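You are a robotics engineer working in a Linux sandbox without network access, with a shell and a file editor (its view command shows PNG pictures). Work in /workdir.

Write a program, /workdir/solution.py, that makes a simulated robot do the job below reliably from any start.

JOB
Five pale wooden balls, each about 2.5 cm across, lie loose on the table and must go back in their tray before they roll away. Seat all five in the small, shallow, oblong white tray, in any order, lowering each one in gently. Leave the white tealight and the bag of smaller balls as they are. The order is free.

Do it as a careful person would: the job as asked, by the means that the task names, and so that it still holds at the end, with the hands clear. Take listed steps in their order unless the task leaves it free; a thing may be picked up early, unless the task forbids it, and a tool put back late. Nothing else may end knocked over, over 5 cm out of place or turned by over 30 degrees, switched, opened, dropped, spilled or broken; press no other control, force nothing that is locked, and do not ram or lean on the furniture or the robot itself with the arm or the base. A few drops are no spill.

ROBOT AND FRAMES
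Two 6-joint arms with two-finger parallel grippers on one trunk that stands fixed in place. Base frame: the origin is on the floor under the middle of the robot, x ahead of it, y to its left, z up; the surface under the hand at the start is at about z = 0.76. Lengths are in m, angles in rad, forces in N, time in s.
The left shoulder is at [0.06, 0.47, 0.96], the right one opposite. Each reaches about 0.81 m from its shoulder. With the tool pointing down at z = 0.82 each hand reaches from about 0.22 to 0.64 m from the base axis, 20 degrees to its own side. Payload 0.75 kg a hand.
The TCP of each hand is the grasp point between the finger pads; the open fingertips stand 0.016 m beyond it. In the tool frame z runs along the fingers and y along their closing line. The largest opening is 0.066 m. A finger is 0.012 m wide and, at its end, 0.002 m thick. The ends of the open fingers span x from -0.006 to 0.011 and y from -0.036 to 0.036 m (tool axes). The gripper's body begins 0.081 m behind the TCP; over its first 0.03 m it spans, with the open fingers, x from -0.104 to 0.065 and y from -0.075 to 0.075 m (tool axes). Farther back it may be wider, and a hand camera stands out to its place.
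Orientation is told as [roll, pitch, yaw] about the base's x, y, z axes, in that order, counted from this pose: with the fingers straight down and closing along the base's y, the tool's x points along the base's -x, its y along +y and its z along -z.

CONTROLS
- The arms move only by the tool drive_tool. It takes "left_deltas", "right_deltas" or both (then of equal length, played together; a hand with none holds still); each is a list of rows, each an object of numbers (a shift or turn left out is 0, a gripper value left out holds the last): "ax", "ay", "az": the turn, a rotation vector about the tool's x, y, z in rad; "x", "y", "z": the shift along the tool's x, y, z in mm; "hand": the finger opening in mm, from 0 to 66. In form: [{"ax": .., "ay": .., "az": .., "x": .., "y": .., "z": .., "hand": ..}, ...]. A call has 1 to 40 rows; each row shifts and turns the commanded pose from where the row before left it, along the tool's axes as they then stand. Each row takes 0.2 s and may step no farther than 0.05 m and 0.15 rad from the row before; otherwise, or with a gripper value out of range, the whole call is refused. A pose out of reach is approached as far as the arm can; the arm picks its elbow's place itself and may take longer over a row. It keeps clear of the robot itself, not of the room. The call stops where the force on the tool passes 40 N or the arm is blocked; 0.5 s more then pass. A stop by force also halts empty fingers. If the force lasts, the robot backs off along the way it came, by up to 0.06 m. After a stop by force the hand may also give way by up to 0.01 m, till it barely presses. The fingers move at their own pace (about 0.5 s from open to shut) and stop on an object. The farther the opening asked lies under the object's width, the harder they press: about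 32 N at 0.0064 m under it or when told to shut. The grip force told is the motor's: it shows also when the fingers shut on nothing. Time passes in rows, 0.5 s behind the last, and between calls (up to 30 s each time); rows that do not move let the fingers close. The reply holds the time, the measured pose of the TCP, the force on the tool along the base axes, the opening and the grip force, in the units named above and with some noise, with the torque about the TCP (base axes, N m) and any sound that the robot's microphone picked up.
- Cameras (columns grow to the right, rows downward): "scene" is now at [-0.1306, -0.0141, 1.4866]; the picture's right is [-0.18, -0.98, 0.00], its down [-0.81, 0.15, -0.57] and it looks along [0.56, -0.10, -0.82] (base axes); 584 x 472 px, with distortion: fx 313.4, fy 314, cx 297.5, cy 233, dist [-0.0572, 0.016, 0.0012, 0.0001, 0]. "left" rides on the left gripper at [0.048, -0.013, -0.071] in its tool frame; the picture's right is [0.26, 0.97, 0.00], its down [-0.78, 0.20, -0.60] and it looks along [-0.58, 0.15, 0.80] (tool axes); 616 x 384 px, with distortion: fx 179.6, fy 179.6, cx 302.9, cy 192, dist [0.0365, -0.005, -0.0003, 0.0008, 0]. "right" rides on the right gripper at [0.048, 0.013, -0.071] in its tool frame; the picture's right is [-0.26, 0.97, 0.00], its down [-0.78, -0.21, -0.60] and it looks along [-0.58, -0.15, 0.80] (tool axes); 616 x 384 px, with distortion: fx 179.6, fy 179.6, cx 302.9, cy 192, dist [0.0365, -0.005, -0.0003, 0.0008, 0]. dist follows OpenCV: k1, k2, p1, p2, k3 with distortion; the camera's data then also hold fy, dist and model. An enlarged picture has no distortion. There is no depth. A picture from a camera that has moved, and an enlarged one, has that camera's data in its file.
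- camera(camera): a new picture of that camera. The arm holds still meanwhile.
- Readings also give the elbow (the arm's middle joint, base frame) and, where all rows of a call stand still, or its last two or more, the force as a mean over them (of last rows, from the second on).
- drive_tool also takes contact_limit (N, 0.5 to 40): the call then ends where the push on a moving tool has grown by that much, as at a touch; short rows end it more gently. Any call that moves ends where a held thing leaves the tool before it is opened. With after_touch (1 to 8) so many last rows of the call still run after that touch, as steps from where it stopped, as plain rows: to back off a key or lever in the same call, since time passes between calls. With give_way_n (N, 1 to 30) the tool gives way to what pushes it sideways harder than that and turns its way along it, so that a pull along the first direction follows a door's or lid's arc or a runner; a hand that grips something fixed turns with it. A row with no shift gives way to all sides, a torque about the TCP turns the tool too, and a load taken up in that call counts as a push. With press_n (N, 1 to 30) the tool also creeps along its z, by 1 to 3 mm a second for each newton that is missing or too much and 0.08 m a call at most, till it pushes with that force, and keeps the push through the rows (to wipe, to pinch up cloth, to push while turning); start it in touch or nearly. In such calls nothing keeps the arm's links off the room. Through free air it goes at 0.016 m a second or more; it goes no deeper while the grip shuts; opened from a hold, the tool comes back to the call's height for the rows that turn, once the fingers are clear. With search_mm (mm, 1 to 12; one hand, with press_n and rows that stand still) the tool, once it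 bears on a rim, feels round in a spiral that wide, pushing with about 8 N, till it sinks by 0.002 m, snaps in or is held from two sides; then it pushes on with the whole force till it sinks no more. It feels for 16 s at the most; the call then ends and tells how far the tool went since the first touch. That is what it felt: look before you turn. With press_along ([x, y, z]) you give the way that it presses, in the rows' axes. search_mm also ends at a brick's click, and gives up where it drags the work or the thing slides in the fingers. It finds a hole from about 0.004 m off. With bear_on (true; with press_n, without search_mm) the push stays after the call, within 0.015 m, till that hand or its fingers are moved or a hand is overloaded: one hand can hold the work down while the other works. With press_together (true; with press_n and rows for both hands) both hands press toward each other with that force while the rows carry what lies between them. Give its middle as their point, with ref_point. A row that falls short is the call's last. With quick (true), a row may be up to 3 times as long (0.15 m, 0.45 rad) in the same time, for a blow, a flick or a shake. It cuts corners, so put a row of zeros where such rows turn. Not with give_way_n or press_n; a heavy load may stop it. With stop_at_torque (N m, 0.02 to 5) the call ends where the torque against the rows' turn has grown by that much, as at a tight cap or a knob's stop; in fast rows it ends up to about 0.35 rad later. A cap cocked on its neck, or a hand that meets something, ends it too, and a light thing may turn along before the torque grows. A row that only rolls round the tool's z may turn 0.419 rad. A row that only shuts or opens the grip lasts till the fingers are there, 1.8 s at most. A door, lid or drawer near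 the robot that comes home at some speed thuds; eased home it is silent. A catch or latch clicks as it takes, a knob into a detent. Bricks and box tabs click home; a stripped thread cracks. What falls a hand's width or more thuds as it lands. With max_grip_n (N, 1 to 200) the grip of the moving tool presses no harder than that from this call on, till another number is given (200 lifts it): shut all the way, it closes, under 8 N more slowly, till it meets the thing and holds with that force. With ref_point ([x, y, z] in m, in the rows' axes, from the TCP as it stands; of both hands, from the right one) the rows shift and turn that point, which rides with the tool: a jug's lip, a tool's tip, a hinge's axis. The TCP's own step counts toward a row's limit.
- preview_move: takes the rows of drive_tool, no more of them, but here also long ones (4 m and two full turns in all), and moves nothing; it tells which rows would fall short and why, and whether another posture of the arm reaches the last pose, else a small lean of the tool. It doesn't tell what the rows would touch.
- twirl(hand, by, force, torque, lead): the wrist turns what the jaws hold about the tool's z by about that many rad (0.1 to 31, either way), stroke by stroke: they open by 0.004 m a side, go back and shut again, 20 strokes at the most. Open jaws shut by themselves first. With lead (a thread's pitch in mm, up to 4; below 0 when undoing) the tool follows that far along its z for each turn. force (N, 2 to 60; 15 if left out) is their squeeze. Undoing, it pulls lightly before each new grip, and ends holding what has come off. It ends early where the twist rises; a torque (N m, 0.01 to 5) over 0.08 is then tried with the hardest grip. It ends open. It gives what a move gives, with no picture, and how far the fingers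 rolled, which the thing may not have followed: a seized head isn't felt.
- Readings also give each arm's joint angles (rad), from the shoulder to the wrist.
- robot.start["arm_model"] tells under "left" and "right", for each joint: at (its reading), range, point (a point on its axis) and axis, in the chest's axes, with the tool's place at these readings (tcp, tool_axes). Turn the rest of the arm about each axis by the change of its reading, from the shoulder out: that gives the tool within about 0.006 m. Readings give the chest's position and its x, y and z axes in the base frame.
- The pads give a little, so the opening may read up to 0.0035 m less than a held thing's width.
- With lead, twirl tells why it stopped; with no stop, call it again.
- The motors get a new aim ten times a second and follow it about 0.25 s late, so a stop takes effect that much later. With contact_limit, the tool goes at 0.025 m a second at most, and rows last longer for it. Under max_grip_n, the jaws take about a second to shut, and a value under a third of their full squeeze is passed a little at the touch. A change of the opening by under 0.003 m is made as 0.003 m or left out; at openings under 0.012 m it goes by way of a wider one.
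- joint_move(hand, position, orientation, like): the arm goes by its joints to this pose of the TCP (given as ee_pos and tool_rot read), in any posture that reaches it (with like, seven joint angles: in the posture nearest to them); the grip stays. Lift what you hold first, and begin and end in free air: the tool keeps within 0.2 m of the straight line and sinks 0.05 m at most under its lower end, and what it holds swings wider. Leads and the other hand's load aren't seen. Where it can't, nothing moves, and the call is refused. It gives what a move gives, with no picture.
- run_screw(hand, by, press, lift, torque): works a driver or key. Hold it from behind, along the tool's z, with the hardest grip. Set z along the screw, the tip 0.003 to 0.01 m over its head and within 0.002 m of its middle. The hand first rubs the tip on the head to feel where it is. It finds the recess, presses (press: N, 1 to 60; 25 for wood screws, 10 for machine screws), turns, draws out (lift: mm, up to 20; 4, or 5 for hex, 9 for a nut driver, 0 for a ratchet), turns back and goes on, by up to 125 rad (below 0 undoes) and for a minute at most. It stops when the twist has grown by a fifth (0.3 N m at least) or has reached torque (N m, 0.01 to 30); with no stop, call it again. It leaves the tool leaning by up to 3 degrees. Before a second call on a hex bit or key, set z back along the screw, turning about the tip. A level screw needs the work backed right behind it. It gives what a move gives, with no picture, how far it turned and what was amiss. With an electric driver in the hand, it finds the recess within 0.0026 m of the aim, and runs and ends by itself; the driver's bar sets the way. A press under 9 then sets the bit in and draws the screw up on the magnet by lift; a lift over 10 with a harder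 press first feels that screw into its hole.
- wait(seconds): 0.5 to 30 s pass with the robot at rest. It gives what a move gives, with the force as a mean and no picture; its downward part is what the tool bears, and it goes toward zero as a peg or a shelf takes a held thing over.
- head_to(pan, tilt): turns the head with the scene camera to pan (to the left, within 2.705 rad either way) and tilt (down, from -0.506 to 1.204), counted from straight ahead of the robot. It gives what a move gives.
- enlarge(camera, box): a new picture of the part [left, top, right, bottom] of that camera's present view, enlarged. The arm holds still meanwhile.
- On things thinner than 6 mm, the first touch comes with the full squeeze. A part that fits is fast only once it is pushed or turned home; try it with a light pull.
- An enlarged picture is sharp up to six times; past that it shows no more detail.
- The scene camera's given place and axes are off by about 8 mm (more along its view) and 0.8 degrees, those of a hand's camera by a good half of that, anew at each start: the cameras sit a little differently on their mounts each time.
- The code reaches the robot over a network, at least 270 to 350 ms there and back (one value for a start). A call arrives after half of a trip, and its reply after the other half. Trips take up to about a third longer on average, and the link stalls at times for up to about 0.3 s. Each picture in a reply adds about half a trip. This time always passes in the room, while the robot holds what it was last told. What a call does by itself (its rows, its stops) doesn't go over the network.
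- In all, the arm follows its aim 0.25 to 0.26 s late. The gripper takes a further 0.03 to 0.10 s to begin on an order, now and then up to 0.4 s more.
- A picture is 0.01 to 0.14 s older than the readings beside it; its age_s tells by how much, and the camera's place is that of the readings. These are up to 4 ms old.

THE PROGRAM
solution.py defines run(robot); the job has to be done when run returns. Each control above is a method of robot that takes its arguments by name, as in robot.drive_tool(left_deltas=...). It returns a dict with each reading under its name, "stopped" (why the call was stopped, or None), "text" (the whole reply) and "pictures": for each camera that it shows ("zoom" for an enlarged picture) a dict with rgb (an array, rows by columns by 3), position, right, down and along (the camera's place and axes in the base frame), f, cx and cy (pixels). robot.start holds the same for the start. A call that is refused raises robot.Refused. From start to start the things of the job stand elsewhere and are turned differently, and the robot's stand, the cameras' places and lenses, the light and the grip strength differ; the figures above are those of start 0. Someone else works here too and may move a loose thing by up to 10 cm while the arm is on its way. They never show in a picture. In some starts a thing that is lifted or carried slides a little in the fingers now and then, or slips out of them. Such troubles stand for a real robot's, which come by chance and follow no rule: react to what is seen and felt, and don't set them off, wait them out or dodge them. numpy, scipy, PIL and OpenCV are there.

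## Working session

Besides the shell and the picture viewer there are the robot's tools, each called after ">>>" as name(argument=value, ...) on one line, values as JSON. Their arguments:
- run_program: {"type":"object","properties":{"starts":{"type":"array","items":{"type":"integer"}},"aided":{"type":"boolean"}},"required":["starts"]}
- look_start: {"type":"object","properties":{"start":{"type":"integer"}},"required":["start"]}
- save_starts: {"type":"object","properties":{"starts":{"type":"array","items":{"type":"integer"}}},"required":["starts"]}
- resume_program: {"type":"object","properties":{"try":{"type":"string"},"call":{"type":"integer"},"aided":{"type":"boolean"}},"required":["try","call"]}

Start 0 reads:
clock: 0.0
left_ee_pos: [0.3516, 0.0445, 1.0079]
left_tool_rot: [0.012, 0.007, 0.0]
left_wrist_force: [0.8, 0.2, -0.1]
left_ft_torque: [-0.05, 0.0, 0.0]
left_gripper_width: 0.0661
left_grip_force: 0.1
left_joint angles: [0.97, 0.613, 0.0, 0.836, 0.0, 1.709, 0.969]
left_elbow: [0.1849, 0.2871, 1.171]
right_ee_pos: [0.3733, -0.3236, 0.9978]
right_tool_rot: [-0.003, 0.009, 0.002]
right_wrist_force: [-0.9, 0.1, -0.6]
right_ft_torque: [-0.01, 0.04, 0.04]
right_gripper_width: 0.0661
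right_grip_force: 0.0
right_joint angles: [0.436, -0.016, 0.0, 1.799, 0.002, 1.368, 0.433]
right_elbow: [0.1099, -0.447, 1.2611]
chest position: [0.0002, 0.0001, 0.9599]
chest axes: [[1.0, 0.0, 0.0], [0.0, 1.0, 0.0], [0.0, 0.0, 1.0]]
head pan, tilt: [-0.182, 0.967]
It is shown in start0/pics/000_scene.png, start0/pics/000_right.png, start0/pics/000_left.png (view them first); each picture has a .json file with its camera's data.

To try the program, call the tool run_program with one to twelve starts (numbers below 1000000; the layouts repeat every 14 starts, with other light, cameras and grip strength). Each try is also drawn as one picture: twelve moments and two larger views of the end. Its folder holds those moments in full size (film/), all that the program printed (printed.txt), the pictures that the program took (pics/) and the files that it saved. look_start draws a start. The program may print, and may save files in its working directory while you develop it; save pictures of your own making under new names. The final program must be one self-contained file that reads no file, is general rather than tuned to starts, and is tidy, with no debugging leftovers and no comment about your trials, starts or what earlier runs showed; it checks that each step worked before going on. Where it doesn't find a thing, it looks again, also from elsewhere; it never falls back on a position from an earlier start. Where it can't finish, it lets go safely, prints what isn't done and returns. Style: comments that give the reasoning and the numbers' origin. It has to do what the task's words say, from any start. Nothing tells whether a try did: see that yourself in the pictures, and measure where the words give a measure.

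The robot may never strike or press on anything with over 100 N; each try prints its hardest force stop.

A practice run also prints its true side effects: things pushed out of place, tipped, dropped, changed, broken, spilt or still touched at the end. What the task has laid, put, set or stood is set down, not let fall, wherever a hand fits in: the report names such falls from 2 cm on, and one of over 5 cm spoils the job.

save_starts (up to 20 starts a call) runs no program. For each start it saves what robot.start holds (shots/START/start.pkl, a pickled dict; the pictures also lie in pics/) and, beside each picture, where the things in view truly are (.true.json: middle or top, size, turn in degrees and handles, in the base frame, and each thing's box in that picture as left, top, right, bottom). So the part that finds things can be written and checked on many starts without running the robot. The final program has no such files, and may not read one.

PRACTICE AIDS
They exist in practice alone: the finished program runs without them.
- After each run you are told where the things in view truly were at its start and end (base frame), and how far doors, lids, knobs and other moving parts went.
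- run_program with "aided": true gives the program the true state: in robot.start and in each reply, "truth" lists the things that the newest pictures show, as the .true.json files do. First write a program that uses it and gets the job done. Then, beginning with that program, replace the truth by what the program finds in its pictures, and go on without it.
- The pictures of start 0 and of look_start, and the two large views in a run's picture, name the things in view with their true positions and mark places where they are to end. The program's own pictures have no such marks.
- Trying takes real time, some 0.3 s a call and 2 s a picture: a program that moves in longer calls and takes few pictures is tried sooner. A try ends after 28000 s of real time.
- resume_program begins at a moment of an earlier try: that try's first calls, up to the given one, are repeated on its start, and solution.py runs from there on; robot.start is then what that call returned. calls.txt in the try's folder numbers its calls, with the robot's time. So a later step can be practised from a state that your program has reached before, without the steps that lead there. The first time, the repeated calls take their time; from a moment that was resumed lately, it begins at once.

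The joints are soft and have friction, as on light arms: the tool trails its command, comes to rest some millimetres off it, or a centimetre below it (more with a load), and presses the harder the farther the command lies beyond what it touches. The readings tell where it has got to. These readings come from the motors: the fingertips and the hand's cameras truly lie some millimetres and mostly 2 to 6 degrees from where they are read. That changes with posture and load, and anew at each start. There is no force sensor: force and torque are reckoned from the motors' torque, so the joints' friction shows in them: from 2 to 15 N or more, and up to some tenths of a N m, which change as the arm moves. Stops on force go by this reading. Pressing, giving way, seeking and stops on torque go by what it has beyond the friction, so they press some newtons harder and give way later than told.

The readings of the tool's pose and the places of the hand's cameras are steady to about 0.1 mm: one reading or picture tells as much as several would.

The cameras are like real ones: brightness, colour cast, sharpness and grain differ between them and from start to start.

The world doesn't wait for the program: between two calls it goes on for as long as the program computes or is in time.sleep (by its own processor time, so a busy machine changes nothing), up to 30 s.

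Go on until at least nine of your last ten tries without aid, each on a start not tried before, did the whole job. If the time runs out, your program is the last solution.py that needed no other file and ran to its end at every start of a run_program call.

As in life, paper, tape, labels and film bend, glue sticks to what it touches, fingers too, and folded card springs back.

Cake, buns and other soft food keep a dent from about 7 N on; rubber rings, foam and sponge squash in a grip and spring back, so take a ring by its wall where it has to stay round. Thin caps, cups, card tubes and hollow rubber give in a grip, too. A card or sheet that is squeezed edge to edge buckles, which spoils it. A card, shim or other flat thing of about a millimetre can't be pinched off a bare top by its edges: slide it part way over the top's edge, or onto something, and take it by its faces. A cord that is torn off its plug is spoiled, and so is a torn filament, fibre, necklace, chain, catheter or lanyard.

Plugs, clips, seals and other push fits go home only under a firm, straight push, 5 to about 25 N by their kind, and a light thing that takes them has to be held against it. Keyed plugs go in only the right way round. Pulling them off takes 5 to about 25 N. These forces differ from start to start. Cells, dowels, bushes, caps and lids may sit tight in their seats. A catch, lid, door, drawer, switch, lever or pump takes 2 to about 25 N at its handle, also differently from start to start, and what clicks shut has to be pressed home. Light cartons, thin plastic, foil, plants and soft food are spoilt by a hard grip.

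```bash
cd /workdir; ls -laR . | head -50; cat start0/pics/*.json; nproc; python3 -c "import cv2, numpy, scipy; print(cv2.__version__, numpy.__version__, scipy.__version__)"
```

```text
.:
total 16
drwxr-xr-x  4 agent agent 4096 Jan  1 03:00 .
drwxr-xr-x 22 root  root  4096 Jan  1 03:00 ..
drwxr-xr-x  2 agent agent 4096 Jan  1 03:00 pics
drwxr-xr-x  3 agent agent 4096 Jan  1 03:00 start0

./pics:
total 8
drwxr-xr-x 2 agent agent 4096 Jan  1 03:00 .
drwxr-xr-x 4 agent agent 4096 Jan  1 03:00 ..

./start0:
total 12
drwxr-xr-x 3 agent agent 4096 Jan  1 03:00 .
drwxr-xr-x 4 agent agent 4096 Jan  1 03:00 ..
drwxr-xr-x 2 agent agent 4096 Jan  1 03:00 pics

./start0/pics:
total 1084
drwxr-xr-x 2 agent agent   4096 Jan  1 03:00 .
drwxr-xr-x 3 agent agent   4096 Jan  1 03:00 ..
-rw-r--r-- 1 agent agent    276 Jan  1  1970 000_left.json
-rw-r--r-- 1 agent agent 280720 Jan  1  1970 000_left.png
-rw-r--r-- 1 agent agent    277 Jan  1  1970 000_right.json
-rw-r--r-- 1 agent agent 353778 Jan  1  1970 000_right.png
-rw-r--r-- 1 agent agent    277 Jan  1  1970 000_scene.json
-rw-r--r-- 1 agent agent 446508 Jan  1  1970 000_scene.png
{"position": [0.3039, 0.0311, 1.0786], "right": [-0.2553, 0.9667, 0.0145], "down": [0.7803, 0.1971, 0.5936], "along": [0.5709, 0.1628, -0.8047], "f": 179.6, "cx": 302.9, "cy": 192.0, "fy": 179.6, "dist": [0.0365, -0.005, -0.0003, 0.0008, 0], "model": "radial", "age_s": 0.056}{"position": [0.3261, -0.3107, 1.0703], "right": [0.2549, 0.9669, -0.0048], "down": [0.781, -0.203, 0.5906], "along": [0.5701, -0.1543, -0.8069], "f": 179.6, "cx": 302.9, "cy": 192.0, "fy": 179.6, "dist": [0.0365, -0.005, -0.0003, 0.0008, 0], "model": "radial", "age_s": 0.028}{"position": [-0.1306, -0.0141, 1.4866], "right": [-0.1813, -0.9834, 0.0], "down": [-0.8092, 0.1491, -0.5684], "along":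 [0.5589, -0.103, -0.8228], "f": 313.4, "cx": 297.5, "cy": 233.0, "fy": 314.0, "dist": [-0.0572, 0.016, 0.0012, 0.0001, 0], "model": "radial", "age_s": 0.044}2
4.12.0 2.3.5 1.16.1
```

View /workdir/start0/pics/000_scene.png

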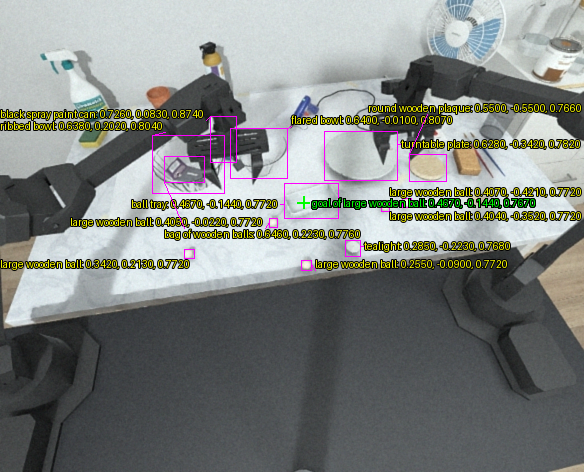

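View /workdir/start0/pics/000_right.png

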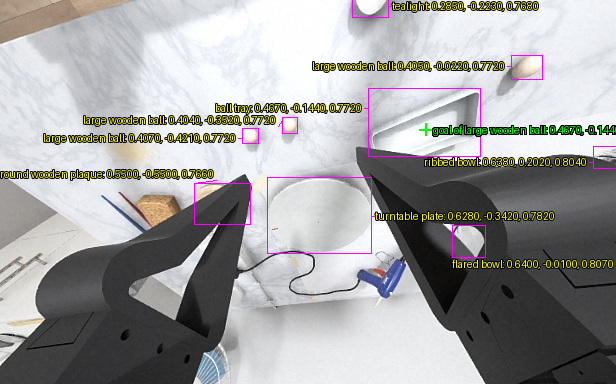

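View /workdir/start0/pics/000_left.png

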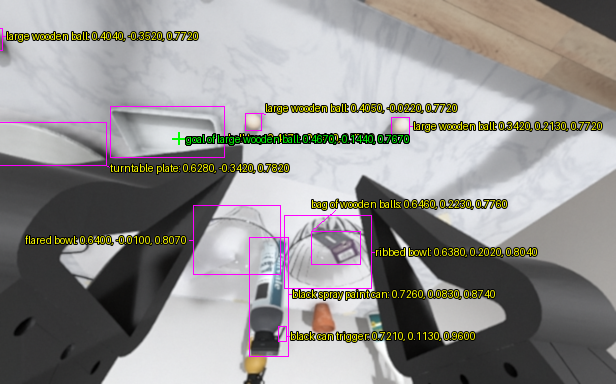

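>>> save_starts(starts=[0,1,2,3,4,5,6,7,8,9,10,11,12,13,14,15,16,17,18,19])

```text
shots/0: start.pkl, pics/000_scene.true.json, pics/000_right.true.json, pics/000_left.true.json
shots/1: start.pkl, pics/000_scene.true.json, pics/000_right.true.json, pics/000_left.true.json
shots/2: start.pkl, pics/000_scene.true.json, pics/000_right.true.json, pics/000_left.true.json
shots/3: start.pkl, pics/000_scene.true.json, pics/000_right.true.json, pics/000_left.true.json
shots/4: start.pkl, pics/000_scene.true.json, pics/000_right.true.json, pics/000_left.true.json
shots/5: start.pkl, pics/000_scene.true.json, pics/000_right.true.json, pics/000_left.true.json
shots/6: start.pkl, pics/000_scene.true.json, pics/000_right.true.json, pics/000_left.true.json
shots/7: start.pkl, pics/000_scene.true.json, pics/000_right.true.json, pics/000_left.true.json
shots/8: start.pkl, pics/000_scene.true.json, pics/000_right.true.json, pics/000_left.true.json
shots/9: start.pkl, pics/000_scene.true.json, pics/000_right.true.json, pics/000_left.true.json
shots/10: start.pkl, pics/000_scene.true.json, pics/000_right.true.json, pics/000_left.true.json
shots/11: start.pkl, pics/000_scene.true.json, pics/000_right.true.json, pics/000_left.true.json
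shots/12: start.pkl, pics/000_scene.true.json, pics/000_right.true.json, pics/000_left.true.json
shots/13: start.pkl, pics/000_scene.true.json, pics/000_right.true.json, pics/000_left.true.json
shots/14: start.pkl, pics/000_scene.true.json, pics/000_right.true.json, pics/000_left.true.json
shots/15: start.pkl, pics/000_scene.true.json, pics/000_right.true.json, pics/000_left.true.json
shots/16: start.pkl, pics/000_scene.true.json, pics/000_right.true.json, pics/000_left.true.json
shots/17: start.pkl, pics/000_scene.true.json, pics/000_right.true.json, pics/000_left.true.json
shots/18: start.pkl, pics/000_scene.true.json, pics/000_right.true.json, pics/000_left.true.json
shots/19: start.pkl, pics/000_scene.true.json, pics/000_right.true.json, pics/000_left.true.json
```

```bash
cd /workdir; ls shots/0 shots/0/pics; cat shots/0/pics/000_scene.true.json; python3 -c "
import pickle
s=pickle.load(open('shots/0/start.pkl','rb'))
for k,v in s.items():
    if k=='pictures':
        for c,p in v.items(): print(c,{a:(b if a!='rgb' else b.shape) for a,b in p.items()})
    else: print(k,':',v)
"
```

```text
shots/0:
pics
start.pkl

shots/0/pics:
000_left.json
000_left.png
000_left.true.json
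000_right.json
000_right.png
000_right.true.json
000_scene.json
000_scene.png
000_scene.true.json
{"time_s": 0.0, "things": [{"name": "large wooden ball", "centre": [0.405, -0.022, 0.772], "size": [0.025, 0.025, 0.025], "yaw": 171.0, "tilt": 0, "foot_top_z": [0.76, 0.785], "box": [269, 218, 277, 227]}, {"name": "ball tray", "centre": [0.467, -0.144, 0.772], "size": [0.15, 0.075, 0.024], "yaw": 102.0, "tilt": 0, "foot_top_z": [0.76, 0.784], "box": [284, 183, 338, 218]}, {"name": "large wooden ball", "centre": [0.342, 0.213, 0.772], "size": [0.025, 0.025, 0.025], "yaw": -72.0, "tilt": 0, "foot_top_z": [0.76, 0.785], "box": [184, 249, 194, 258]}, {"name": "large wooden ball", "centre": [0.404, -0.352, 0.772], "size": [0.025, 0.025, 0.025], "yaw": 118.0, "tilt": 0, "foot_top_z": [0.76, 0.785], "box": [381, 203, 389, 211]}, {"name": "large wooden ball", "centre": [0.407, -0.421, 0.772], "size": [0.025, 0.025, 0.025], "yaw": 95.0, "tilt": 0, "foot_top_z": [0.76, 0.785], "box": [402, 198, 411, 207]}, {"name": "large wooden ball", "centre": [0.255, -0.09, 0.772], "size": [0.025, 0.025, 0.025], "yaw": 32.0, "tilt": 0, "foot_top_z": [0.76, 0.785], "box": [301, 260, 311, 270]}, {"name": "tealight", "centre": [0.285, -0.223, 0.768], "size": [0.038, 0.038, 0.017], "yaw": -90.0, "tilt": 0, "foot_top_z": [0.76, 0.777], "box": [345, 240, 360, 256]}, {"name": "turntable plate", "centre": [0.628, -0.342, 0.782], "moves": "turns", "axis": [0.0, 0.0, 1.0], "pivot": [0.628, -0.342, 0.777], "now": 0.0, "shut_open": [0.0, 360.0], "box": [324, 131, 397, 180]}, {"name": "flared bowl", "centre": [0.64, -0.01, 0.807], "size": [0.18, 0.18, 0.094], "yaw": -90.0, "tilt": 0, "foot_top_z": [0.76, 0.854], "box": [230, 128, 287, 178]}, {"name": "round wooden plaque", "centre": [0.55, -0.55, 0.766], "size":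 [0.12, 0.12, 0.012], "yaw": -70.0, "tilt": 0, "foot_top_z": [0.76, 0.772], "box": [409, 154, 446, 181]}, {"name": "black can trigger", "centre": [0.721, 0.113, 0.96], "moves": "turns", "axis": [-0.99, -0.16, 0.0], "pivot": [0.723, 0.103, 0.97], "now": -0.0, "shut_open": [0.0, 17.0]}, {"name": "ribbed bowl", "centre": [0.638, 0.202, 0.804], "size": [0.216, 0.216, 0.088], "yaw": -90.0, "tilt": 0, "foot_top_z": [0.76, 0.848], "box": [152, 135, 224, 193]}, {"name": "black spray paint can", "centre": [0.726, 0.083, 0.874], "size": [0.066, 0.066, 0.228], "yaw": -81.0, "tilt": 0, "foot_top_z": [0.76, 0.987], "box": [210, 116, 236, 162]}, {"name": "bag of wooden balls", "centre": [0.646, 0.223, 0.776], "corners": [[0.707, 0.253, 0.802], [0.643, 0.289, 0.805], [0.58, 0.18, 0.774], [0.643, 0.145, 0.77]], "top_z": 0.806, "own_corners": [[0.58, 0.18, 0.774], [0.643, 0.145, 0.77], [0.707, 0.253, 0.802], [0.643, 0.289, 0.805]], "lies_open": 0.86, "box": [164, 156, 204, 182]}]}stopped : None
text : clock: 0.0
left_ee_pos: [0.3516, 0.0445, 1.0079]
left_tool_rot: [0.012, 0.007, 0.0]
left_wrist_force: [0.8, 0.2, -0.1]
left_ft_torque: [-0.05, 0.0, 0.0]
left_gripper_width: 0.0661
left_grip_force: 0.1
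left_joint angles: [0.97, 0.613, 0.0, 0.836, 0.0, 1.709, 0.969]
left_elbow: [0.1849, 0.2871, 1.171]
right_ee_pos: [0.3733, -0.3236, 0.9978]
right_tool_rot: [-0.003, 0.009, 0.002]
right_wrist_force: [-0.9, 0.1, -0.6]
right_ft_torque: [-0.01, 0.04, 0.04]
right_gripper_width: 0.0661
right_grip_force: 0.0
right_joint angles: [0.436, -0.016, 0.0, 1.799, 0.002, 1.368, 0.433]
right_elbow: [0.1099, -0.447, 1.2611]
chest position: [0.0002, 0.0001, 0.9599]
chest axes: [[1.0, 0.0, 0.0], [0.0, 1.0, 0.0], [0.0, 0.0, 1.0]]
head pan, tilt: [-0.182, 0.967]
clock : 0.0
left_ee_pos : [0.3516, 0.0445, 1.0079]
left_tool_rot : [0.012, 0.007, 0.0]
left_wrist_force : [0.8, 0.2, -0.1]
left_ft_torque : [-0.05, 0.0, 0.0]
left_gripper_width : 0.0661
left_grip_force : 0.1
left_joint angles : [0.97, 0.613, 0.0, 0.836, 0.0, 1.709, 0.969]
left_elbow : [0.1849, 0.2871, 1.171]
right_ee_pos : [0.3733, -0.3236, 0.9978]
right_tool_rot : [-0.003, 0.009, 0.002]
right_wrist_force : [-0.9, 0.1, -0.6]
right_ft_torque : [-0.01, 0.04, 0.04]
right_gripper_width : 0.0661
right_grip_force : 0.0
right_joint angles : [0.436, -0.016, 0.0, 1.799, 0.002, 1.368, 0.433]
right_elbow : [0.1099, -0.447, 1.2611]
chest position : [0.0002, 0.0001, 0.9599]
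chest axes : [[1.0, 0.0, 0.0], [0.0, 1.0, 0.0], [0.0, 0.0, 1.0]]
head pan, tilt : [-0.182, 0.967]
scene {'position': array([-0.1306, -0.0141,  1.4866]), 'right': array([-0.1813, -0.9834,  0.    ]), 'down': array([-0.8092,  0.1491, -0.5684]), 'along': array([ 0.5589, -0.103 , -0.8228]), 'f': 313.4, 'cx': 297.5, 'cy': 233.0, 'fy': 314.0, 'dist': array([-0.0572,  0.016 ,  0.0012,  0.0001,  0.    ]), 'model': 'radial', 'age_s': 0.044, 'rgb': (472, 584, 3)}
right {'position': array([ 0.3261, -0.3107,  1.0703]), 'right': array([ 0.2549,  0.9669, -0.0048]), 'down': array([ 0.781 , -0.203 ,  0.5906]), 'along': array([ 0.5701, -0.1543, -0.8069]), 'f': 179.6, 'cx': 302.9, 'cy': 192.0, 'fy': 179.6, 'dist': array([ 0.0365, -0.005 , -0.0003,  0.0008,  0.    ]), 'model': 'radial', 'age_s': 0.028, 'rgb': (384, 616, 3)}
left {'position': array([0.3039, 0.0311, 1.0786]), 'right': array([-0.2553,  0.9667,  0.0145]), 'down': array([0.7803, 0.1971, 0.5936]), 'along': array([ 0.5709,  0.1628, -0.8047]), 'f': 179.6, 'cx': 302.9, 'cy': 192.0, 'fy': 179.6, 'dist': array([ 0.0365, -0.005 , -0.0003,  0.0008,  0.    ]), 'model': 'radial', 'age_s': 0.056, 'rgb': (384, 616, 3)}
arm_model : {'left': {'at': [0.9704, 0.61244, 0.00017, 0.83671, -0.00035, 1.70798, 0.96936], 'range': [[-3.05433, 3.05433], [-1.81514, 1.22173], [0.0, 0.0], [0.03491, 3.10669], [-3.05433, 3.05433], [-1.8326, 2.19911], [-3.05433, 3.05433]], 'point': [[0.06, 0.47, -0.048], [0.06, 0.47, 0.0], [0.06, 0.47, 0.0], [0.185, 0.2875, 0.2112], [0.2971, 0.1237, 0.2355], [0.3532, 0.0418, 0.2476], [0.3523, 0.0432, 0.1429]], 'axis': [[0.0, 0.0, -1.0], [0.8251, 0.565, 0.0], [0.0, 0.0, 0.0], [0.8251, 0.565, 0.0], [-0.5608, 0.819, -0.1214], [0.8251, 0.565, 0.0003], [0.0085, -0.013, 0.9999]], 'slides': [False, False, False, False, False, False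, False], 'tcp': [0.3516, 0.0444, 0.0479], 'tool_axes': [[-1.0, 0.0001, 0.0077], [0.0002, 0.9999, 0.013], [-0.0077, 0.013, -0.9999]]}, 'right': {'at': [0.43581, -0.01588, 0.0, 1.79926, 0.00105, 1.36834, 0.43337], 'range': [[-3.05433, 3.05433], [-1.81514, 1.22173], [0.0, 0.0], [0.03491, 3.10669], [-3.05433, 3.05433], [-1.8326, 2.19911], [-3.05433, 3.05433]], 'point': [[0.06, -0.47, -0.0481], [0.06, -0.47, 0.0], [0.06, -0.47, 0.0], [0.1097, -0.4469, 0.3009], [0.2869, -0.3643, 0.2587], [0.3755, -0.3231, 0.2376], [0.3745, -0.3234, 0.1329]], 'axis': [[0.0, 0.0, 1.0], [-0.4221, 0.9065, 0.0], [0.0, 0.0, 0.0], [-0.4221, 0.9065, 0.0], [0.8861, 0.4126, -0.2109], [-0.4219, 0.9066, 0.0011], [-0.0096, -0.0033, -0.9999]], 'slides': [False, False, False, False, False, False, False], 'tcp': [0.3736, -0.3237, 0.0379], 'tool_axes': [[-1.0, -0.0014, 0.0088], [-0.0014, 1.0, -0.0033], [-0.0088, -0.0033, -1.0]]}}
```

```bash
cd /workdir; mkdir -p dev; cat > dev/summ.py <<'E'
import json,pickle,glob
for i in range(20):
    s=pickle.load(open(f'shots/{i}/start.pkl','rb'))
    th={}
    for c in ['scene','left','right']:
        for t in json.load(open(f'shots/{i}/pics/000_{c}.true.json'))['things']:
            th[(t['name'],tuple(t['centre']))]=t
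    print('---',i,s['left_ee_pos'],s['right_ee_pos'],s['head pan, tilt'],s['pictures']['scene']['position'],s['pictures']['scene']['rgb'].shape,s['pictures']['scene']['f'],s['pictures']['left']['f'],s['pictures']['left']['rgb'].shape, s['chest position'])
    print('  balls',[k[1] for k in th if k[0]=='large wooden ball'], set(tuple(t['size']) for k,t in th.items() if k[0]=='large wooden ball'))
    for k,t in th.items():
        if k[0] in('ball tray','tealight','bag of wooden balls'): print('  ',k,t.get('size'),t.get('yaw'))
    print('   other',[(k[0],k[1][:2]) for k in th if k[0] not in('ball tray','tealight','bag of wooden balls','large wooden ball')])
E
python3 dev/summ.py
python3 -c "
from PIL import Image
for k in range(0,20,4):
    im=Image.new('RGB',(1500,1100))
    for j in range(4):
        a=Image.open(f'shots/{k+j}/pics/000_scene.png'); 
        im.paste(a,((j%2)*750,(j//2)*550))
    im.save(f'dev/m{k}.png')
"
```

```text
--- 0 [0.3516, 0.0445, 1.0079] [0.3733, -0.3236, 0.9978] [-0.182, 0.967] [-0.1306 -0.0141  1.4866] (472, 584, 3) 313.4 179.6 (384, 616, 3) [0.0002, 0.0001, 0.9599]
  balls [(0.405, -0.022, 0.772), (0.342, 0.213, 0.772), (0.404, -0.352, 0.772), (0.407, -0.421, 0.772), (0.255, -0.09, 0.772)] {(0.025, 0.025, 0.025)}
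   ('ball tray', (0.467, -0.144, 0.772)) [0.15, 0.075, 0.024] 102.0
   ('tealight', (0.285, -0.223, 0.768)) [0.038, 0.038, 0.017] -90.0
   ('bag of wooden balls', (0.646, 0.223, 0.776)) None None
   other [('turntable plate', (0.628, -0.342)), ('flared bowl', (0.64, -0.01)), ('round wooden plaque', (0.55, -0.55)), ('black can trigger', (0.721, 0.113)), ('ribbed bowl', (0.638, 0.202)), ('black spray paint can', (0.726, 0.083))]
--- 1 [0.2868, -0.0418, 0.9673] [0.3201, -0.4302, 1.0326] [-0.391, 1.023] [-0.1389 -0.028   1.4823] (472, 584, 3) 322.6 179.6 (384, 616, 3) [0.0, -0.0001, 0.96]
  balls [(0.377, -0.021, 0.772), (0.405, 0.07, 0.772), (0.397, -0.463, 0.772), (0.289, -0.397, 0.772), (0.405, -0.106, 0.772)] {(0.025, 0.025, 0.025)}
   ('ball tray', (0.436, -0.243, 0.772)) [0.15, 0.075, 0.024] -2.0
   ('tealight', (0.356, -0.34, 0.768)) [0.038, 0.038, 0.017] -90.0
   ('bag of wooden balls', (0.646, 0.022, 0.776)) None None
   other [('ribbed bowl', (0.638, 0.002)), ('turntable plate', (0.628, -0.542)), ('flared bowl', (0.64, -0.21)), ('black can trigger', (0.721, -0.087))]
--- 2 [0.3342, 0.1177, 1.0532] [0.3453, -0.2363, 1.0902] [-0.169, 0.848] [-0.123  -0.0143  1.4961] (472, 584, 3) 301.5 179.6 (384, 616, 3) [0.0, 0.0, 0.9601]
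  balls [(0.471, 0.112, 0.772), (0.257, 0.109, 0.772), (0.471, -0.282, 0.772), (0.372, -0.188, 0.772), (0.302, -0.027, 0.772)] {(0.025, 0.025, 0.025)}
   ('ball tray', (0.421, -0.072, 0.772)) [0.15, 0.075, 0.024] 85.0
   ('tealight', (0.285, -0.165, 0.768)) [0.038, 0.038, 0.017] -90.0
   ('bag of wooden balls', (0.646, 0.022, 0.776)) None None
   other [('flared bowl', (0.64, -0.21)), ('ribbed bowl', (0.638, 0.002))]
--- 3 [0.3399, 0.0997, 1.02] [0.3809, -0.2525, 0.9904] [-0.25, 1.019] [-0.1354 -0.0183  1.4825] (472, 584, 3) 306.2 179.6 (384, 616, 3) [0.0001, -0.0, 0.96]
  balls [(0.286, 0.111, 0.772), (0.375, 0.251, 0.772), (0.336, -0.314, 0.772), (0.424, -0.363, 0.772), (0.318, 0.157, 0.772)] {(0.025, 0.025, 0.025)}
   ('ball tray', (0.41, -0.044, 0.772)) [0.15, 0.075, 0.024] -110.0
   ('tealight', (0.285, -0.166, 0.768)) [0.038, 0.038, 0.017] -90.0
   ('bag of wooden balls', (0.646, 0.023, 0.776)) None None
   other [('flared bowl', (0.64, -0.21)), ('ribbed bowl', (0.638, 0.002)), ('black spray paint can', (0.726, -0.117)), ('turntable plate', (0.628, -0.542))]
--- 4 [0.3535, 0.021, 1.0085] [0.3393, -0.2443, 1.0771] [-0.232, 0.876] [-0.1257 -0.0193  1.4937] (472, 584, 3) 256.1 179.6 (384, 616, 3) [0.0001, -0.0, 0.96]
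  balls [(0.457, 0.055, 0.772), (0.288, 0.074, 0.772), (0.482, -0.278, 0.772), (0.299, -0.31, 0.772), (0.324, 0.021, 0.772)] {(0.025, 0.025, 0.025)}
   ('ball tray', (0.429, -0.186, 0.772)) [0.15, 0.075, 0.024] 17.0
   ('tealight', (0.285, -0.262, 0.768)) [0.038, 0.038, 0.017] -90.0
   ('bag of wooden balls', (0.646, 0.222, 0.776)) None None
   other [('flared bowl', (0.64, -0.01)), ('black can trigger', (0.721, 0.113)), ('ribbed bowl', (0.638, 0.202)), ('black spray paint can', (0.726, 0.082)), ('turntable plate', (0.628, -0.342))]
--- 5 [0.3394, 0.1008, 1.0285] [0.3526, -0.2238, 0.9959] [0.063, 1.026] [-0.1338  0.0046  1.482 ] (472, 584, 3) 240.2 179.6 (384, 616, 3) [-0.0, -0.0001, 0.9599]
  balls [(0.477, 0.149, 0.772), (0.379, 0.173, 0.772), (0.431, -0.241, 0.772), (0.38, -0.313, 0.772), (0.351, -0.051, 0.772)] {(0.025, 0.025, 0.025)}
   ('ball tray', (0.449, 0.002, 0.772)) [0.15, 0.075, 0.024] 98.0
   ('tealight', (0.354, -0.14, 0.768)) [0.038, 0.038, 0.017] -90.0
   ('bag of wooden balls', (0.646, 0.222, 0.776)) None None
   other [('turntable plate', (0.628, -0.342)), ('black can trigger', (0.721, 0.113)), ('flared bowl', (0.64, -0.01)), ('ribbed bowl', (0.638, 0.202)), ('black spray paint can', (0.726, 0.082)), ('round wooden plaque', (0.55, -0.55))]
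--- 6 [0.3528, 0.0241, 0.9679] [0.3645, -0.3211, 1.018] [-0.021, 0.749] [-0.1164 -0.0018  1.5048] (472, 584, 3) 261.4 179.6 (384, 616, 3) [0.0, -0.0001, 0.9601]
  balls [(0.325, -0.089, 0.772), (0.338, 0.124, 0.772), (0.452, -0.384, 0.772), (0.364, -0.449, 0.772), (0.298, 0.041, 0.772)] {(0.025, 0.025, 0.025)}
   ('ball tray', (0.433, -0.069, 0.772)) [0.15, 0.075, 0.024] -170.0
   ('tealight', (0.285, -0.242, 0.768)) [0.038, 0.038, 0.017] -90.0
   ('bag of wooden balls', (0.646, 0.222, 0.776)) None None
   other [('flared bowl', (0.64, -0.01)), ('turntable plate', (0.628, -0.342)), ('ribbed bowl', (0.638, 0.202)), ('black can trigger', (0.721, 0.113)), ('black spray paint can', (0.726, 0.082)), ('round wooden plaque', (0.55, -0.55))]
--- 7 [0.3536, 0.0132, 0.9665] [0.4258, -0.3509, 1.0609] [-0.318, 0.983] [-0.1343 -0.0239  1.4853] (472, 584, 3) 319.4 179.6 (384, 616, 3) [0.0001, -0.0003, 0.9599]
  balls [(0.471, -0.053, 0.772), (0.452, 0.164, 0.772), (0.492, -0.307, 0.772), (0.352, -0.405, 0.772), (0.327, 0.037, 0.772)] {(0.025, 0.025, 0.025)}
   ('ball tray', (0.409, -0.139, 0.772)) [0.15, 0.075, 0.024] 14.0
   ('tealight', (0.349, -0.24, 0.768)) [0.038, 0.038, 0.017] -90.0
   ('bag of wooden balls', (0.646, 0.122, 0.776)) None None
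   other [('ribbed bowl', (0.638, 0.102)), ('flared bowl', (0.64, -0.11)), ('turntable plate', (0.628, -0.442)), ('black can trigger', (0.721, 0.013)), ('black spray paint can', (0.726, -0.018)), ('round wooden plaque', (0.55, -0.65))]
--- 8 [0.3806, 0.2433, 1.0376] [0.3493, -0.0558, 1.003] [0.246, 0.991] [-0.1334  0.0185  1.4845] (472, 584, 3) 254.0 179.6 (384, 616, 3) [-0.0, -0.0001, 0.9598]
  balls [(0.459, 0.175, 0.772), (0.429, 0.345, 0.772), (0.445, -0.123, 0.772), (0.295, -0.1, 0.772), (0.27, 0.092, 0.772)] {(0.025, 0.025, 0.025)}
   ('ball tray', (0.413, 0.053, 0.772)) [0.15, 0.075, 0.024] 60.0
   ('tealight', (0.285, -0.031, 0.768)) [0.038, 0.038, 0.017] -90.0
   ('bag of wooden balls', (0.646, 0.223, 0.776)) None None
   other [('flared bowl', (0.64, -0.01)), ('ribbed bowl', (0.638, 0.202)), ('black can trigger', (0.721, 0.113)), ('black spray paint can', (0.726, 0.083))]
--- 9 [0.341, 0.095, 1.0239] [0.307, -0.1767, 1.0946] [0.033, 1.093] [-0.1386  0.0023  1.4773] (472, 584, 3) 326.0 179.6 (384, 616, 3) [-0.0, -0.0, 0.9599]
  balls [(0.445, 0.066, 0.772), (0.305, 0.221, 0.772), (0.427, -0.163, 0.772), (0.408, -0.218, 0.772), (0.328, -0.014, 0.772)] {(0.025, 0.025, 0.025)}
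   ('ball tray', (0.422, -0.05, 0.772)) [0.15, 0.075, 0.024] -90.0
   ('tealight', (0.322, -0.14, 0.768)) [0.038, 0.038, 0.017] -90.0
   ('bag of wooden balls', (0.646, 0.222, 0.776)) None None
   other [('flared bowl', (0.64, -0.01)), ('black can trigger', (0.721, 0.113)), ('ribbed bowl', (0.638, 0.202)), ('black spray paint can', (0.726, 0.082))]
--- 10 [0.3851, 0.3021, 1.0948] [0.349, -0.0611, 1.0014] [0.106, 1.028] [-0.1341  0.0079  1.4819] (472, 584, 3) 315.8 179.6 (384, 616, 3) [-0.0001, 0.0, 0.9599]
  balls [(0.362, 0.252, 0.772), (0.423, 0.297, 0.772), (0.488, -0.114, 0.772), (0.366, -0.173, 0.772), (0.295, -0.013, 0.772)] {(0.025, 0.025, 0.025)}
   ('ball tray', (0.399, 0.138, 0.772)) [0.15, 0.075, 0.024] -53.0
   ('tealight', (0.285, -0.098, 0.768)) [0.038, 0.038, 0.017] -90.0
   ('bag of wooden balls', (0.646, 0.122, 0.776)) None None
   other [('flared bowl', (0.64, -0.11)), ('black can trigger', (0.721, 0.013)), ('ribbed bowl', (0.638, 0.102)), ('black spray paint can', (0.726, -0.018))]
--- 11 [0.3395, 0.0995, 1.044] [0.3651, -0.2042, 1.0371] [-0.393, 1.042] [-0.1402 -0.0277  1.4809] (472, 584, 3) 271.4 179.6 (384, 616, 3) [0.0001, 0.0001, 0.9601]
  balls [(0.435, 0.075, 0.772), (0.434, 0.166, 0.772), (0.463, -0.211, 0.772), (0.323, -0.319, 0.772), (0.278, 0.01, 0.772)] {(0.025, 0.025, 0.025)}
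   ('ball tray', (0.4, -0.06, 0.772)) [0.15, 0.075, 0.024] 8.0
   ('tealight', (0.365, -0.14, 0.768)) [0.038, 0.038, 0.017] -90.0
   ('bag of wooden balls', (0.646, 0.222, 0.776)) None None
   other [('black can trigger', (0.721, 0.113)), ('turntable plate', (0.628, -0.342)), ('flared bowl', (0.64, -0.01)), ('ribbed bowl', (0.638, 0.202)), ('black spray paint can', (0.726, 0.082))]
--- 12 [0.3346, 0.1163, 0.9919] [0.3316, -0.1238, 0.9996] [-0.154, 0.918] [-0.1271 -0.0123  1.4903] (472, 584, 3) 309.2 179.6 (384, 616, 3) [-0.0, -0.0, 0.9599]
  balls [(0.372, 0.192, 0.772), (0.278, 0.083, 0.772), (0.39, -0.3, 0.772), (0.343, -0.198, 0.772), (0.29, -0.01, 0.772)] {(0.025, 0.025, 0.025)}
   ('ball tray', (0.437, 0.065, 0.772)) [0.15, 0.075, 0.024] -67.0
   ('tealight', (0.285, -0.125, 0.768)) [0.038, 0.038, 0.017] -90.0
   ('bag of wooden balls', (0.646, 0.123, 0.776)) None None
   other [('ribbed bowl', (0.638, 0.102)), ('flared bowl', (0.64, -0.11)), ('black can trigger', (0.721, 0.013)), ('black spray paint can', (0.726, -0.017))]
--- 13 [0.377, 0.1812, 1.0076] [0.264, -0.1205, 1.0716] [0.15, 1.105] [-0.1403  0.01    1.4764] (472, 584, 3) 282.8 179.6 (384, 616, 3) [0.0, 0.0001, 0.9599]
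  balls [(0.382, 0.183, 0.772), (0.41, 0.238, 0.772), (0.449, -0.317, 0.772), (0.318, -0.139, 0.772), (0.345, -0.017, 0.772)] {(0.025, 0.025, 0.025)}
   ('ball tray', (0.435, -0.036, 0.772)) [0.15, 0.075, 0.024] 100.0
   ('tealight', (0.316, -0.19, 0.768)) [0.038, 0.038, 0.017] -90.0
   ('bag of wooden balls', (0.646, 0.173, 0.776)) None None
   other [('ribbed bowl', (0.638, 0.152)), ('black can trigger', (0.721, 0.063)), ('black spray paint can', (0.726, 0.033)), ('flared bowl', (0.64, -0.06))]
--- 14 [0.3513, 0.0438, 0.9676] [0.403, -0.4309, 1.0093] [-0.056, 0.951] [-0.1284 -0.0043  1.4876] (472, 584, 3) 322.5 179.6 (384, 616, 3) [-0.0, 0.0001, 0.9599]
  balls [(0.405, -0.022, 0.772), (0.342, 0.213, 0.772), (0.404, -0.352, 0.772), (0.407, -0.421, 0.772), (0.255, -0.09, 0.772)] {(0.025, 0.025, 0.025)}
   ('ball tray', (0.467, -0.144, 0.772)) [0.15, 0.075, 0.024] 102.0
   ('tealight', (0.285, -0.223, 0.768)) [0.038, 0.038, 0.017] -90.0
   ('bag of wooden balls', (0.646, 0.222, 0.776)) None None
   other [('round wooden plaque', (0.55, -0.55)), ('turntable plate', (0.628, -0.342)), ('flared bowl', (0.64, -0.01)), ('ribbed bowl', (0.638, 0.202)), ('sanding block', (0.545, -0.685)), ('black can trigger', (0.721, 0.113)), ('outlet switch', (0.672, -0.611)), ('black spray paint can', (0.726, 0.082))]
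--- 15 [0.2862, -0.0469, 0.9672] [0.3154, -0.3638, 1.0528] [-0.176, 1.005] [-0.1332 -0.0131  1.4835] (472, 584, 3) 260.3 179.6 (384, 616, 3) [0.0001, -0.0001, 0.96]
  balls [(0.377, -0.021, 0.772), (0.405, 0.07, 0.772), (0.397, -0.463, 0.772), (0.289, -0.397, 0.772), (0.405, -0.106, 0.772)] {(0.025, 0.025, 0.025)}
   ('ball tray', (0.436, -0.243, 0.772)) [0.15, 0.075, 0.024] -2.0
   ('tealight', (0.356, -0.34, 0.768)) [0.038, 0.038, 0.017] -90.0
   ('bag of wooden balls', (0.646, 0.023, 0.776)) None None
   other [('ribbed bowl', (0.638, 0.002)), ('flared bowl', (0.64, -0.21)), ('black can trigger', (0.721, -0.087)), ('turntable plate', (0.628, -0.542))]
--- 16 [0.3499, 0.0543, 1.0199] [0.3729, -0.2815, 1.0053] [-0.19, 1.047] [-0.1364 -0.0136  1.4805] (472, 584, 3) 236.5 179.6 (384, 616, 3) [-0.0, -0.0002, 0.96]
  balls [(0.471, 0.112, 0.772), (0.257, 0.109, 0.772), (0.471, -0.282, 0.772), (0.372, -0.188, 0.772), (0.302, -0.027, 0.772)] {(0.025, 0.025, 0.025)}
   ('ball tray', (0.421, -0.072, 0.772)) [0.15, 0.075, 0.024] 85.0
   ('tealight', (0.285, -0.165, 0.768)) [0.038, 0.038, 0.017] -90.0
   ('bag of wooden balls', (0.646, 0.022, 0.776)) None None
   other [('flared bowl', (0.64, -0.21)), ('ribbed bowl', (0.638, 0.002)), ('black can trigger', (0.721, -0.087)), ('black spray paint can', (0.726, -0.118)), ('turntable plate', (0.628, -0.542))]
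--- 17 [0.3272, 0.1361, 1.0276] [0.2613, -0.1262, 1.0721] [0.003, 0.815] [-1.199e-01  3.000e-04  1.499e+00] (472, 584, 3) 289.1 179.6 (384, 616, 3) [-0.0001, 0.0002, 0.9601]
  balls [(0.286, 0.111, 0.772), (0.375, 0.251, 0.772), (0.336, -0.314, 0.772), (0.424, -0.363, 0.772), (0.318, 0.157, 0.772)] {(0.025, 0.025, 0.025)}
   ('ball tray', (0.41, -0.044, 0.772)) [0.15, 0.075, 0.024] -110.0
   ('tealight', (0.285, -0.166, 0.768)) [0.038, 0.038, 0.017] -90.0
   ('bag of wooden balls', (0.646, 0.023, 0.776)) None None
   other [('ribbed bowl', (0.638, 0.002))]
--- 18 [0.3535, 0.0142, 0.9673] [0.352, -0.2739, 1.0966] [-0.279, 1.028] [-0.1324 -0.0213  1.4746] (472, 584, 3) 277.2 179.6 (384, 616, 3) [-0.0, 0.0001, 0.96]
  balls [(0.457, 0.055, 0.772), (0.288, 0.074, 0.772), (0.482, -0.278, 0.772), (0.299, -0.31, 0.772), (0.324, 0.021, 0.772)] {(0.025, 0.025, 0.025)}
   ('ball tray', (0.429, -0.186, 0.772)) [0.15, 0.075, 0.024] 17.0
   ('tealight', (0.285, -0.262, 0.768)) [0.038, 0.038, 0.017] -90.0
   ('bag of wooden balls', (0.646, 0.223, 0.776)) None None
   other [('flared bowl', (0.64, -0.01)), ('black can trigger', (0.721, 0.113)), ('ribbed bowl', (0.638, 0.202)), ('black spray paint can', (0.726, 0.083)), ('turntable plate', (0.628, -0.342))]
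--- 19 [0.3448, 0.0799, 1.0252] [0.3479, -0.2314, 1.0364] [-0.028, 0.787] [-0.1184 -0.0024  1.5014] (472, 584, 3) 243.7 179.6 (384, 616, 3) [0.0001, -0.0001, 0.9599]
  balls [(0.477, 0.149, 0.772), (0.379, 0.173, 0.772), (0.431, -0.241, 0.772), (0.38, -0.313, 0.772), (0.351, -0.051, 0.772)] {(0.025, 0.025, 0.025)}
   ('ball tray', (0.449, 0.002, 0.772)) [0.15, 0.075, 0.024] 98.0
   ('tealight', (0.354, -0.14, 0.768)) [0.038, 0.038, 0.017] -90.0
   ('bag of wooden balls', (0.646, 0.222, 0.776)) None None
   other [('flared bowl', (0.64, -0.01)), ('black can trigger', (0.721, 0.113)), ('turntable plate', (0.628, -0.342)), ('ribbed bowl', (0.638, 0.202)), ('black spray paint can', (0.726, 0.082))]
```

View /workdir/dev/m0.png

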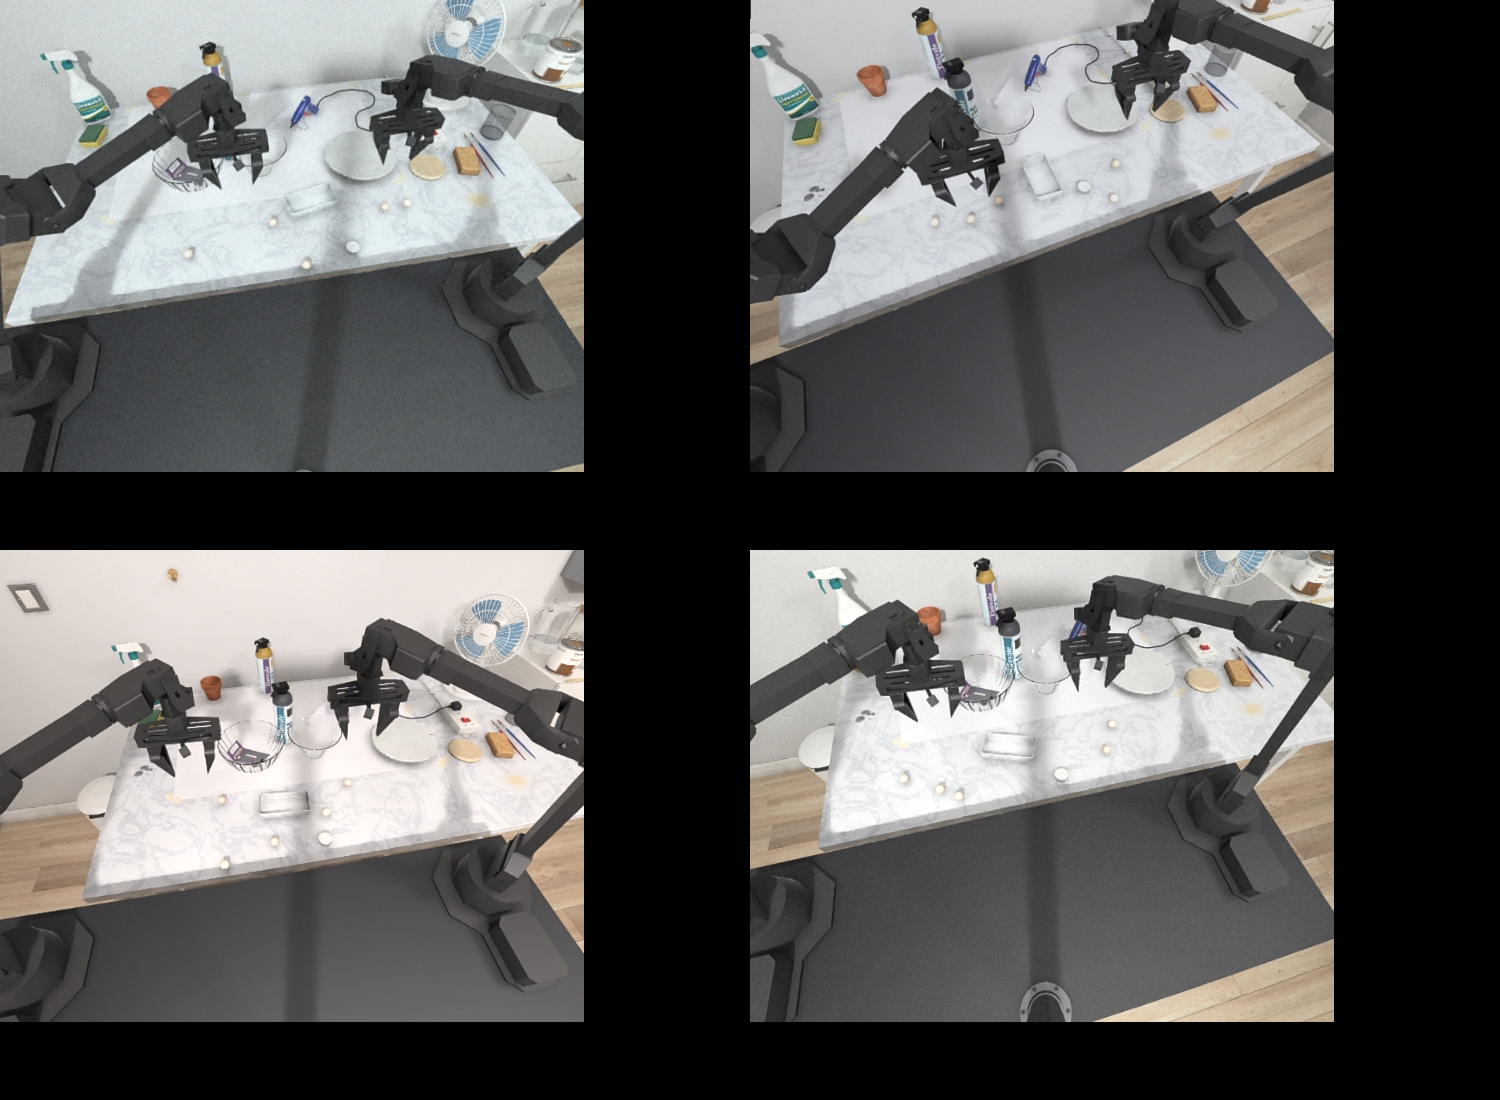

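```bash
cd /workdir; cat > dev/rect.py <<'E'
import pickle,numpy as np,cv2
def proj(p,P):
    d=P-p['position']; x=d@p['right'];y=d@p['down'];z=d@p['along']
    x=x/z;y=y/z
    if 'dist' in p and p['dist'] is not None:
        k1,k2,p1,p2,k3=p['dist'];r2=x*x+y*y;k=1+k1*r2+k2*r2*r2+k3*r2**3
        x,y=x*k+2*p1*x*y+p2*(r2+2*x*x),y*k+p1*(r2+2*y*y)+2*p2*x*y
    return np.stack([p['f']*x+p['cx'],p.get('fy',p['f'])*y+p['cy']],-1)
def top(p,res=0.001,z=0.772,x0=0.15,x1=0.62,y0=-0.6,y1=0.5):
    X,Y=np.meshgrid(np.arange(x1,x0,-res),np.arange(y1,y0,-res),indexing='ij')
    uv=proj(p,np.stack([X,Y,np.full_like(X,z)],-1)).astype(np.float32)
    return cv2.remap(p['rgb'],uv[...,0],uv[...,1],cv2.INTER_CUBIC)
if __name__=='__main__':
    ims=[top(pickle.load(open(f'shots/{i}/start.pkl','rb'))['pictures']['scene'],0.0015) for i in range(20)]
    for k in (0,10):
        cv2.imwrite(f'dev/t{k}.png',np.vstack([np.hstack(ims[k+2*j:k+2*j+2]) for j in range(5)])[...,::-1])
E
python3 dev/rect.py
```

```text
(no output)
```

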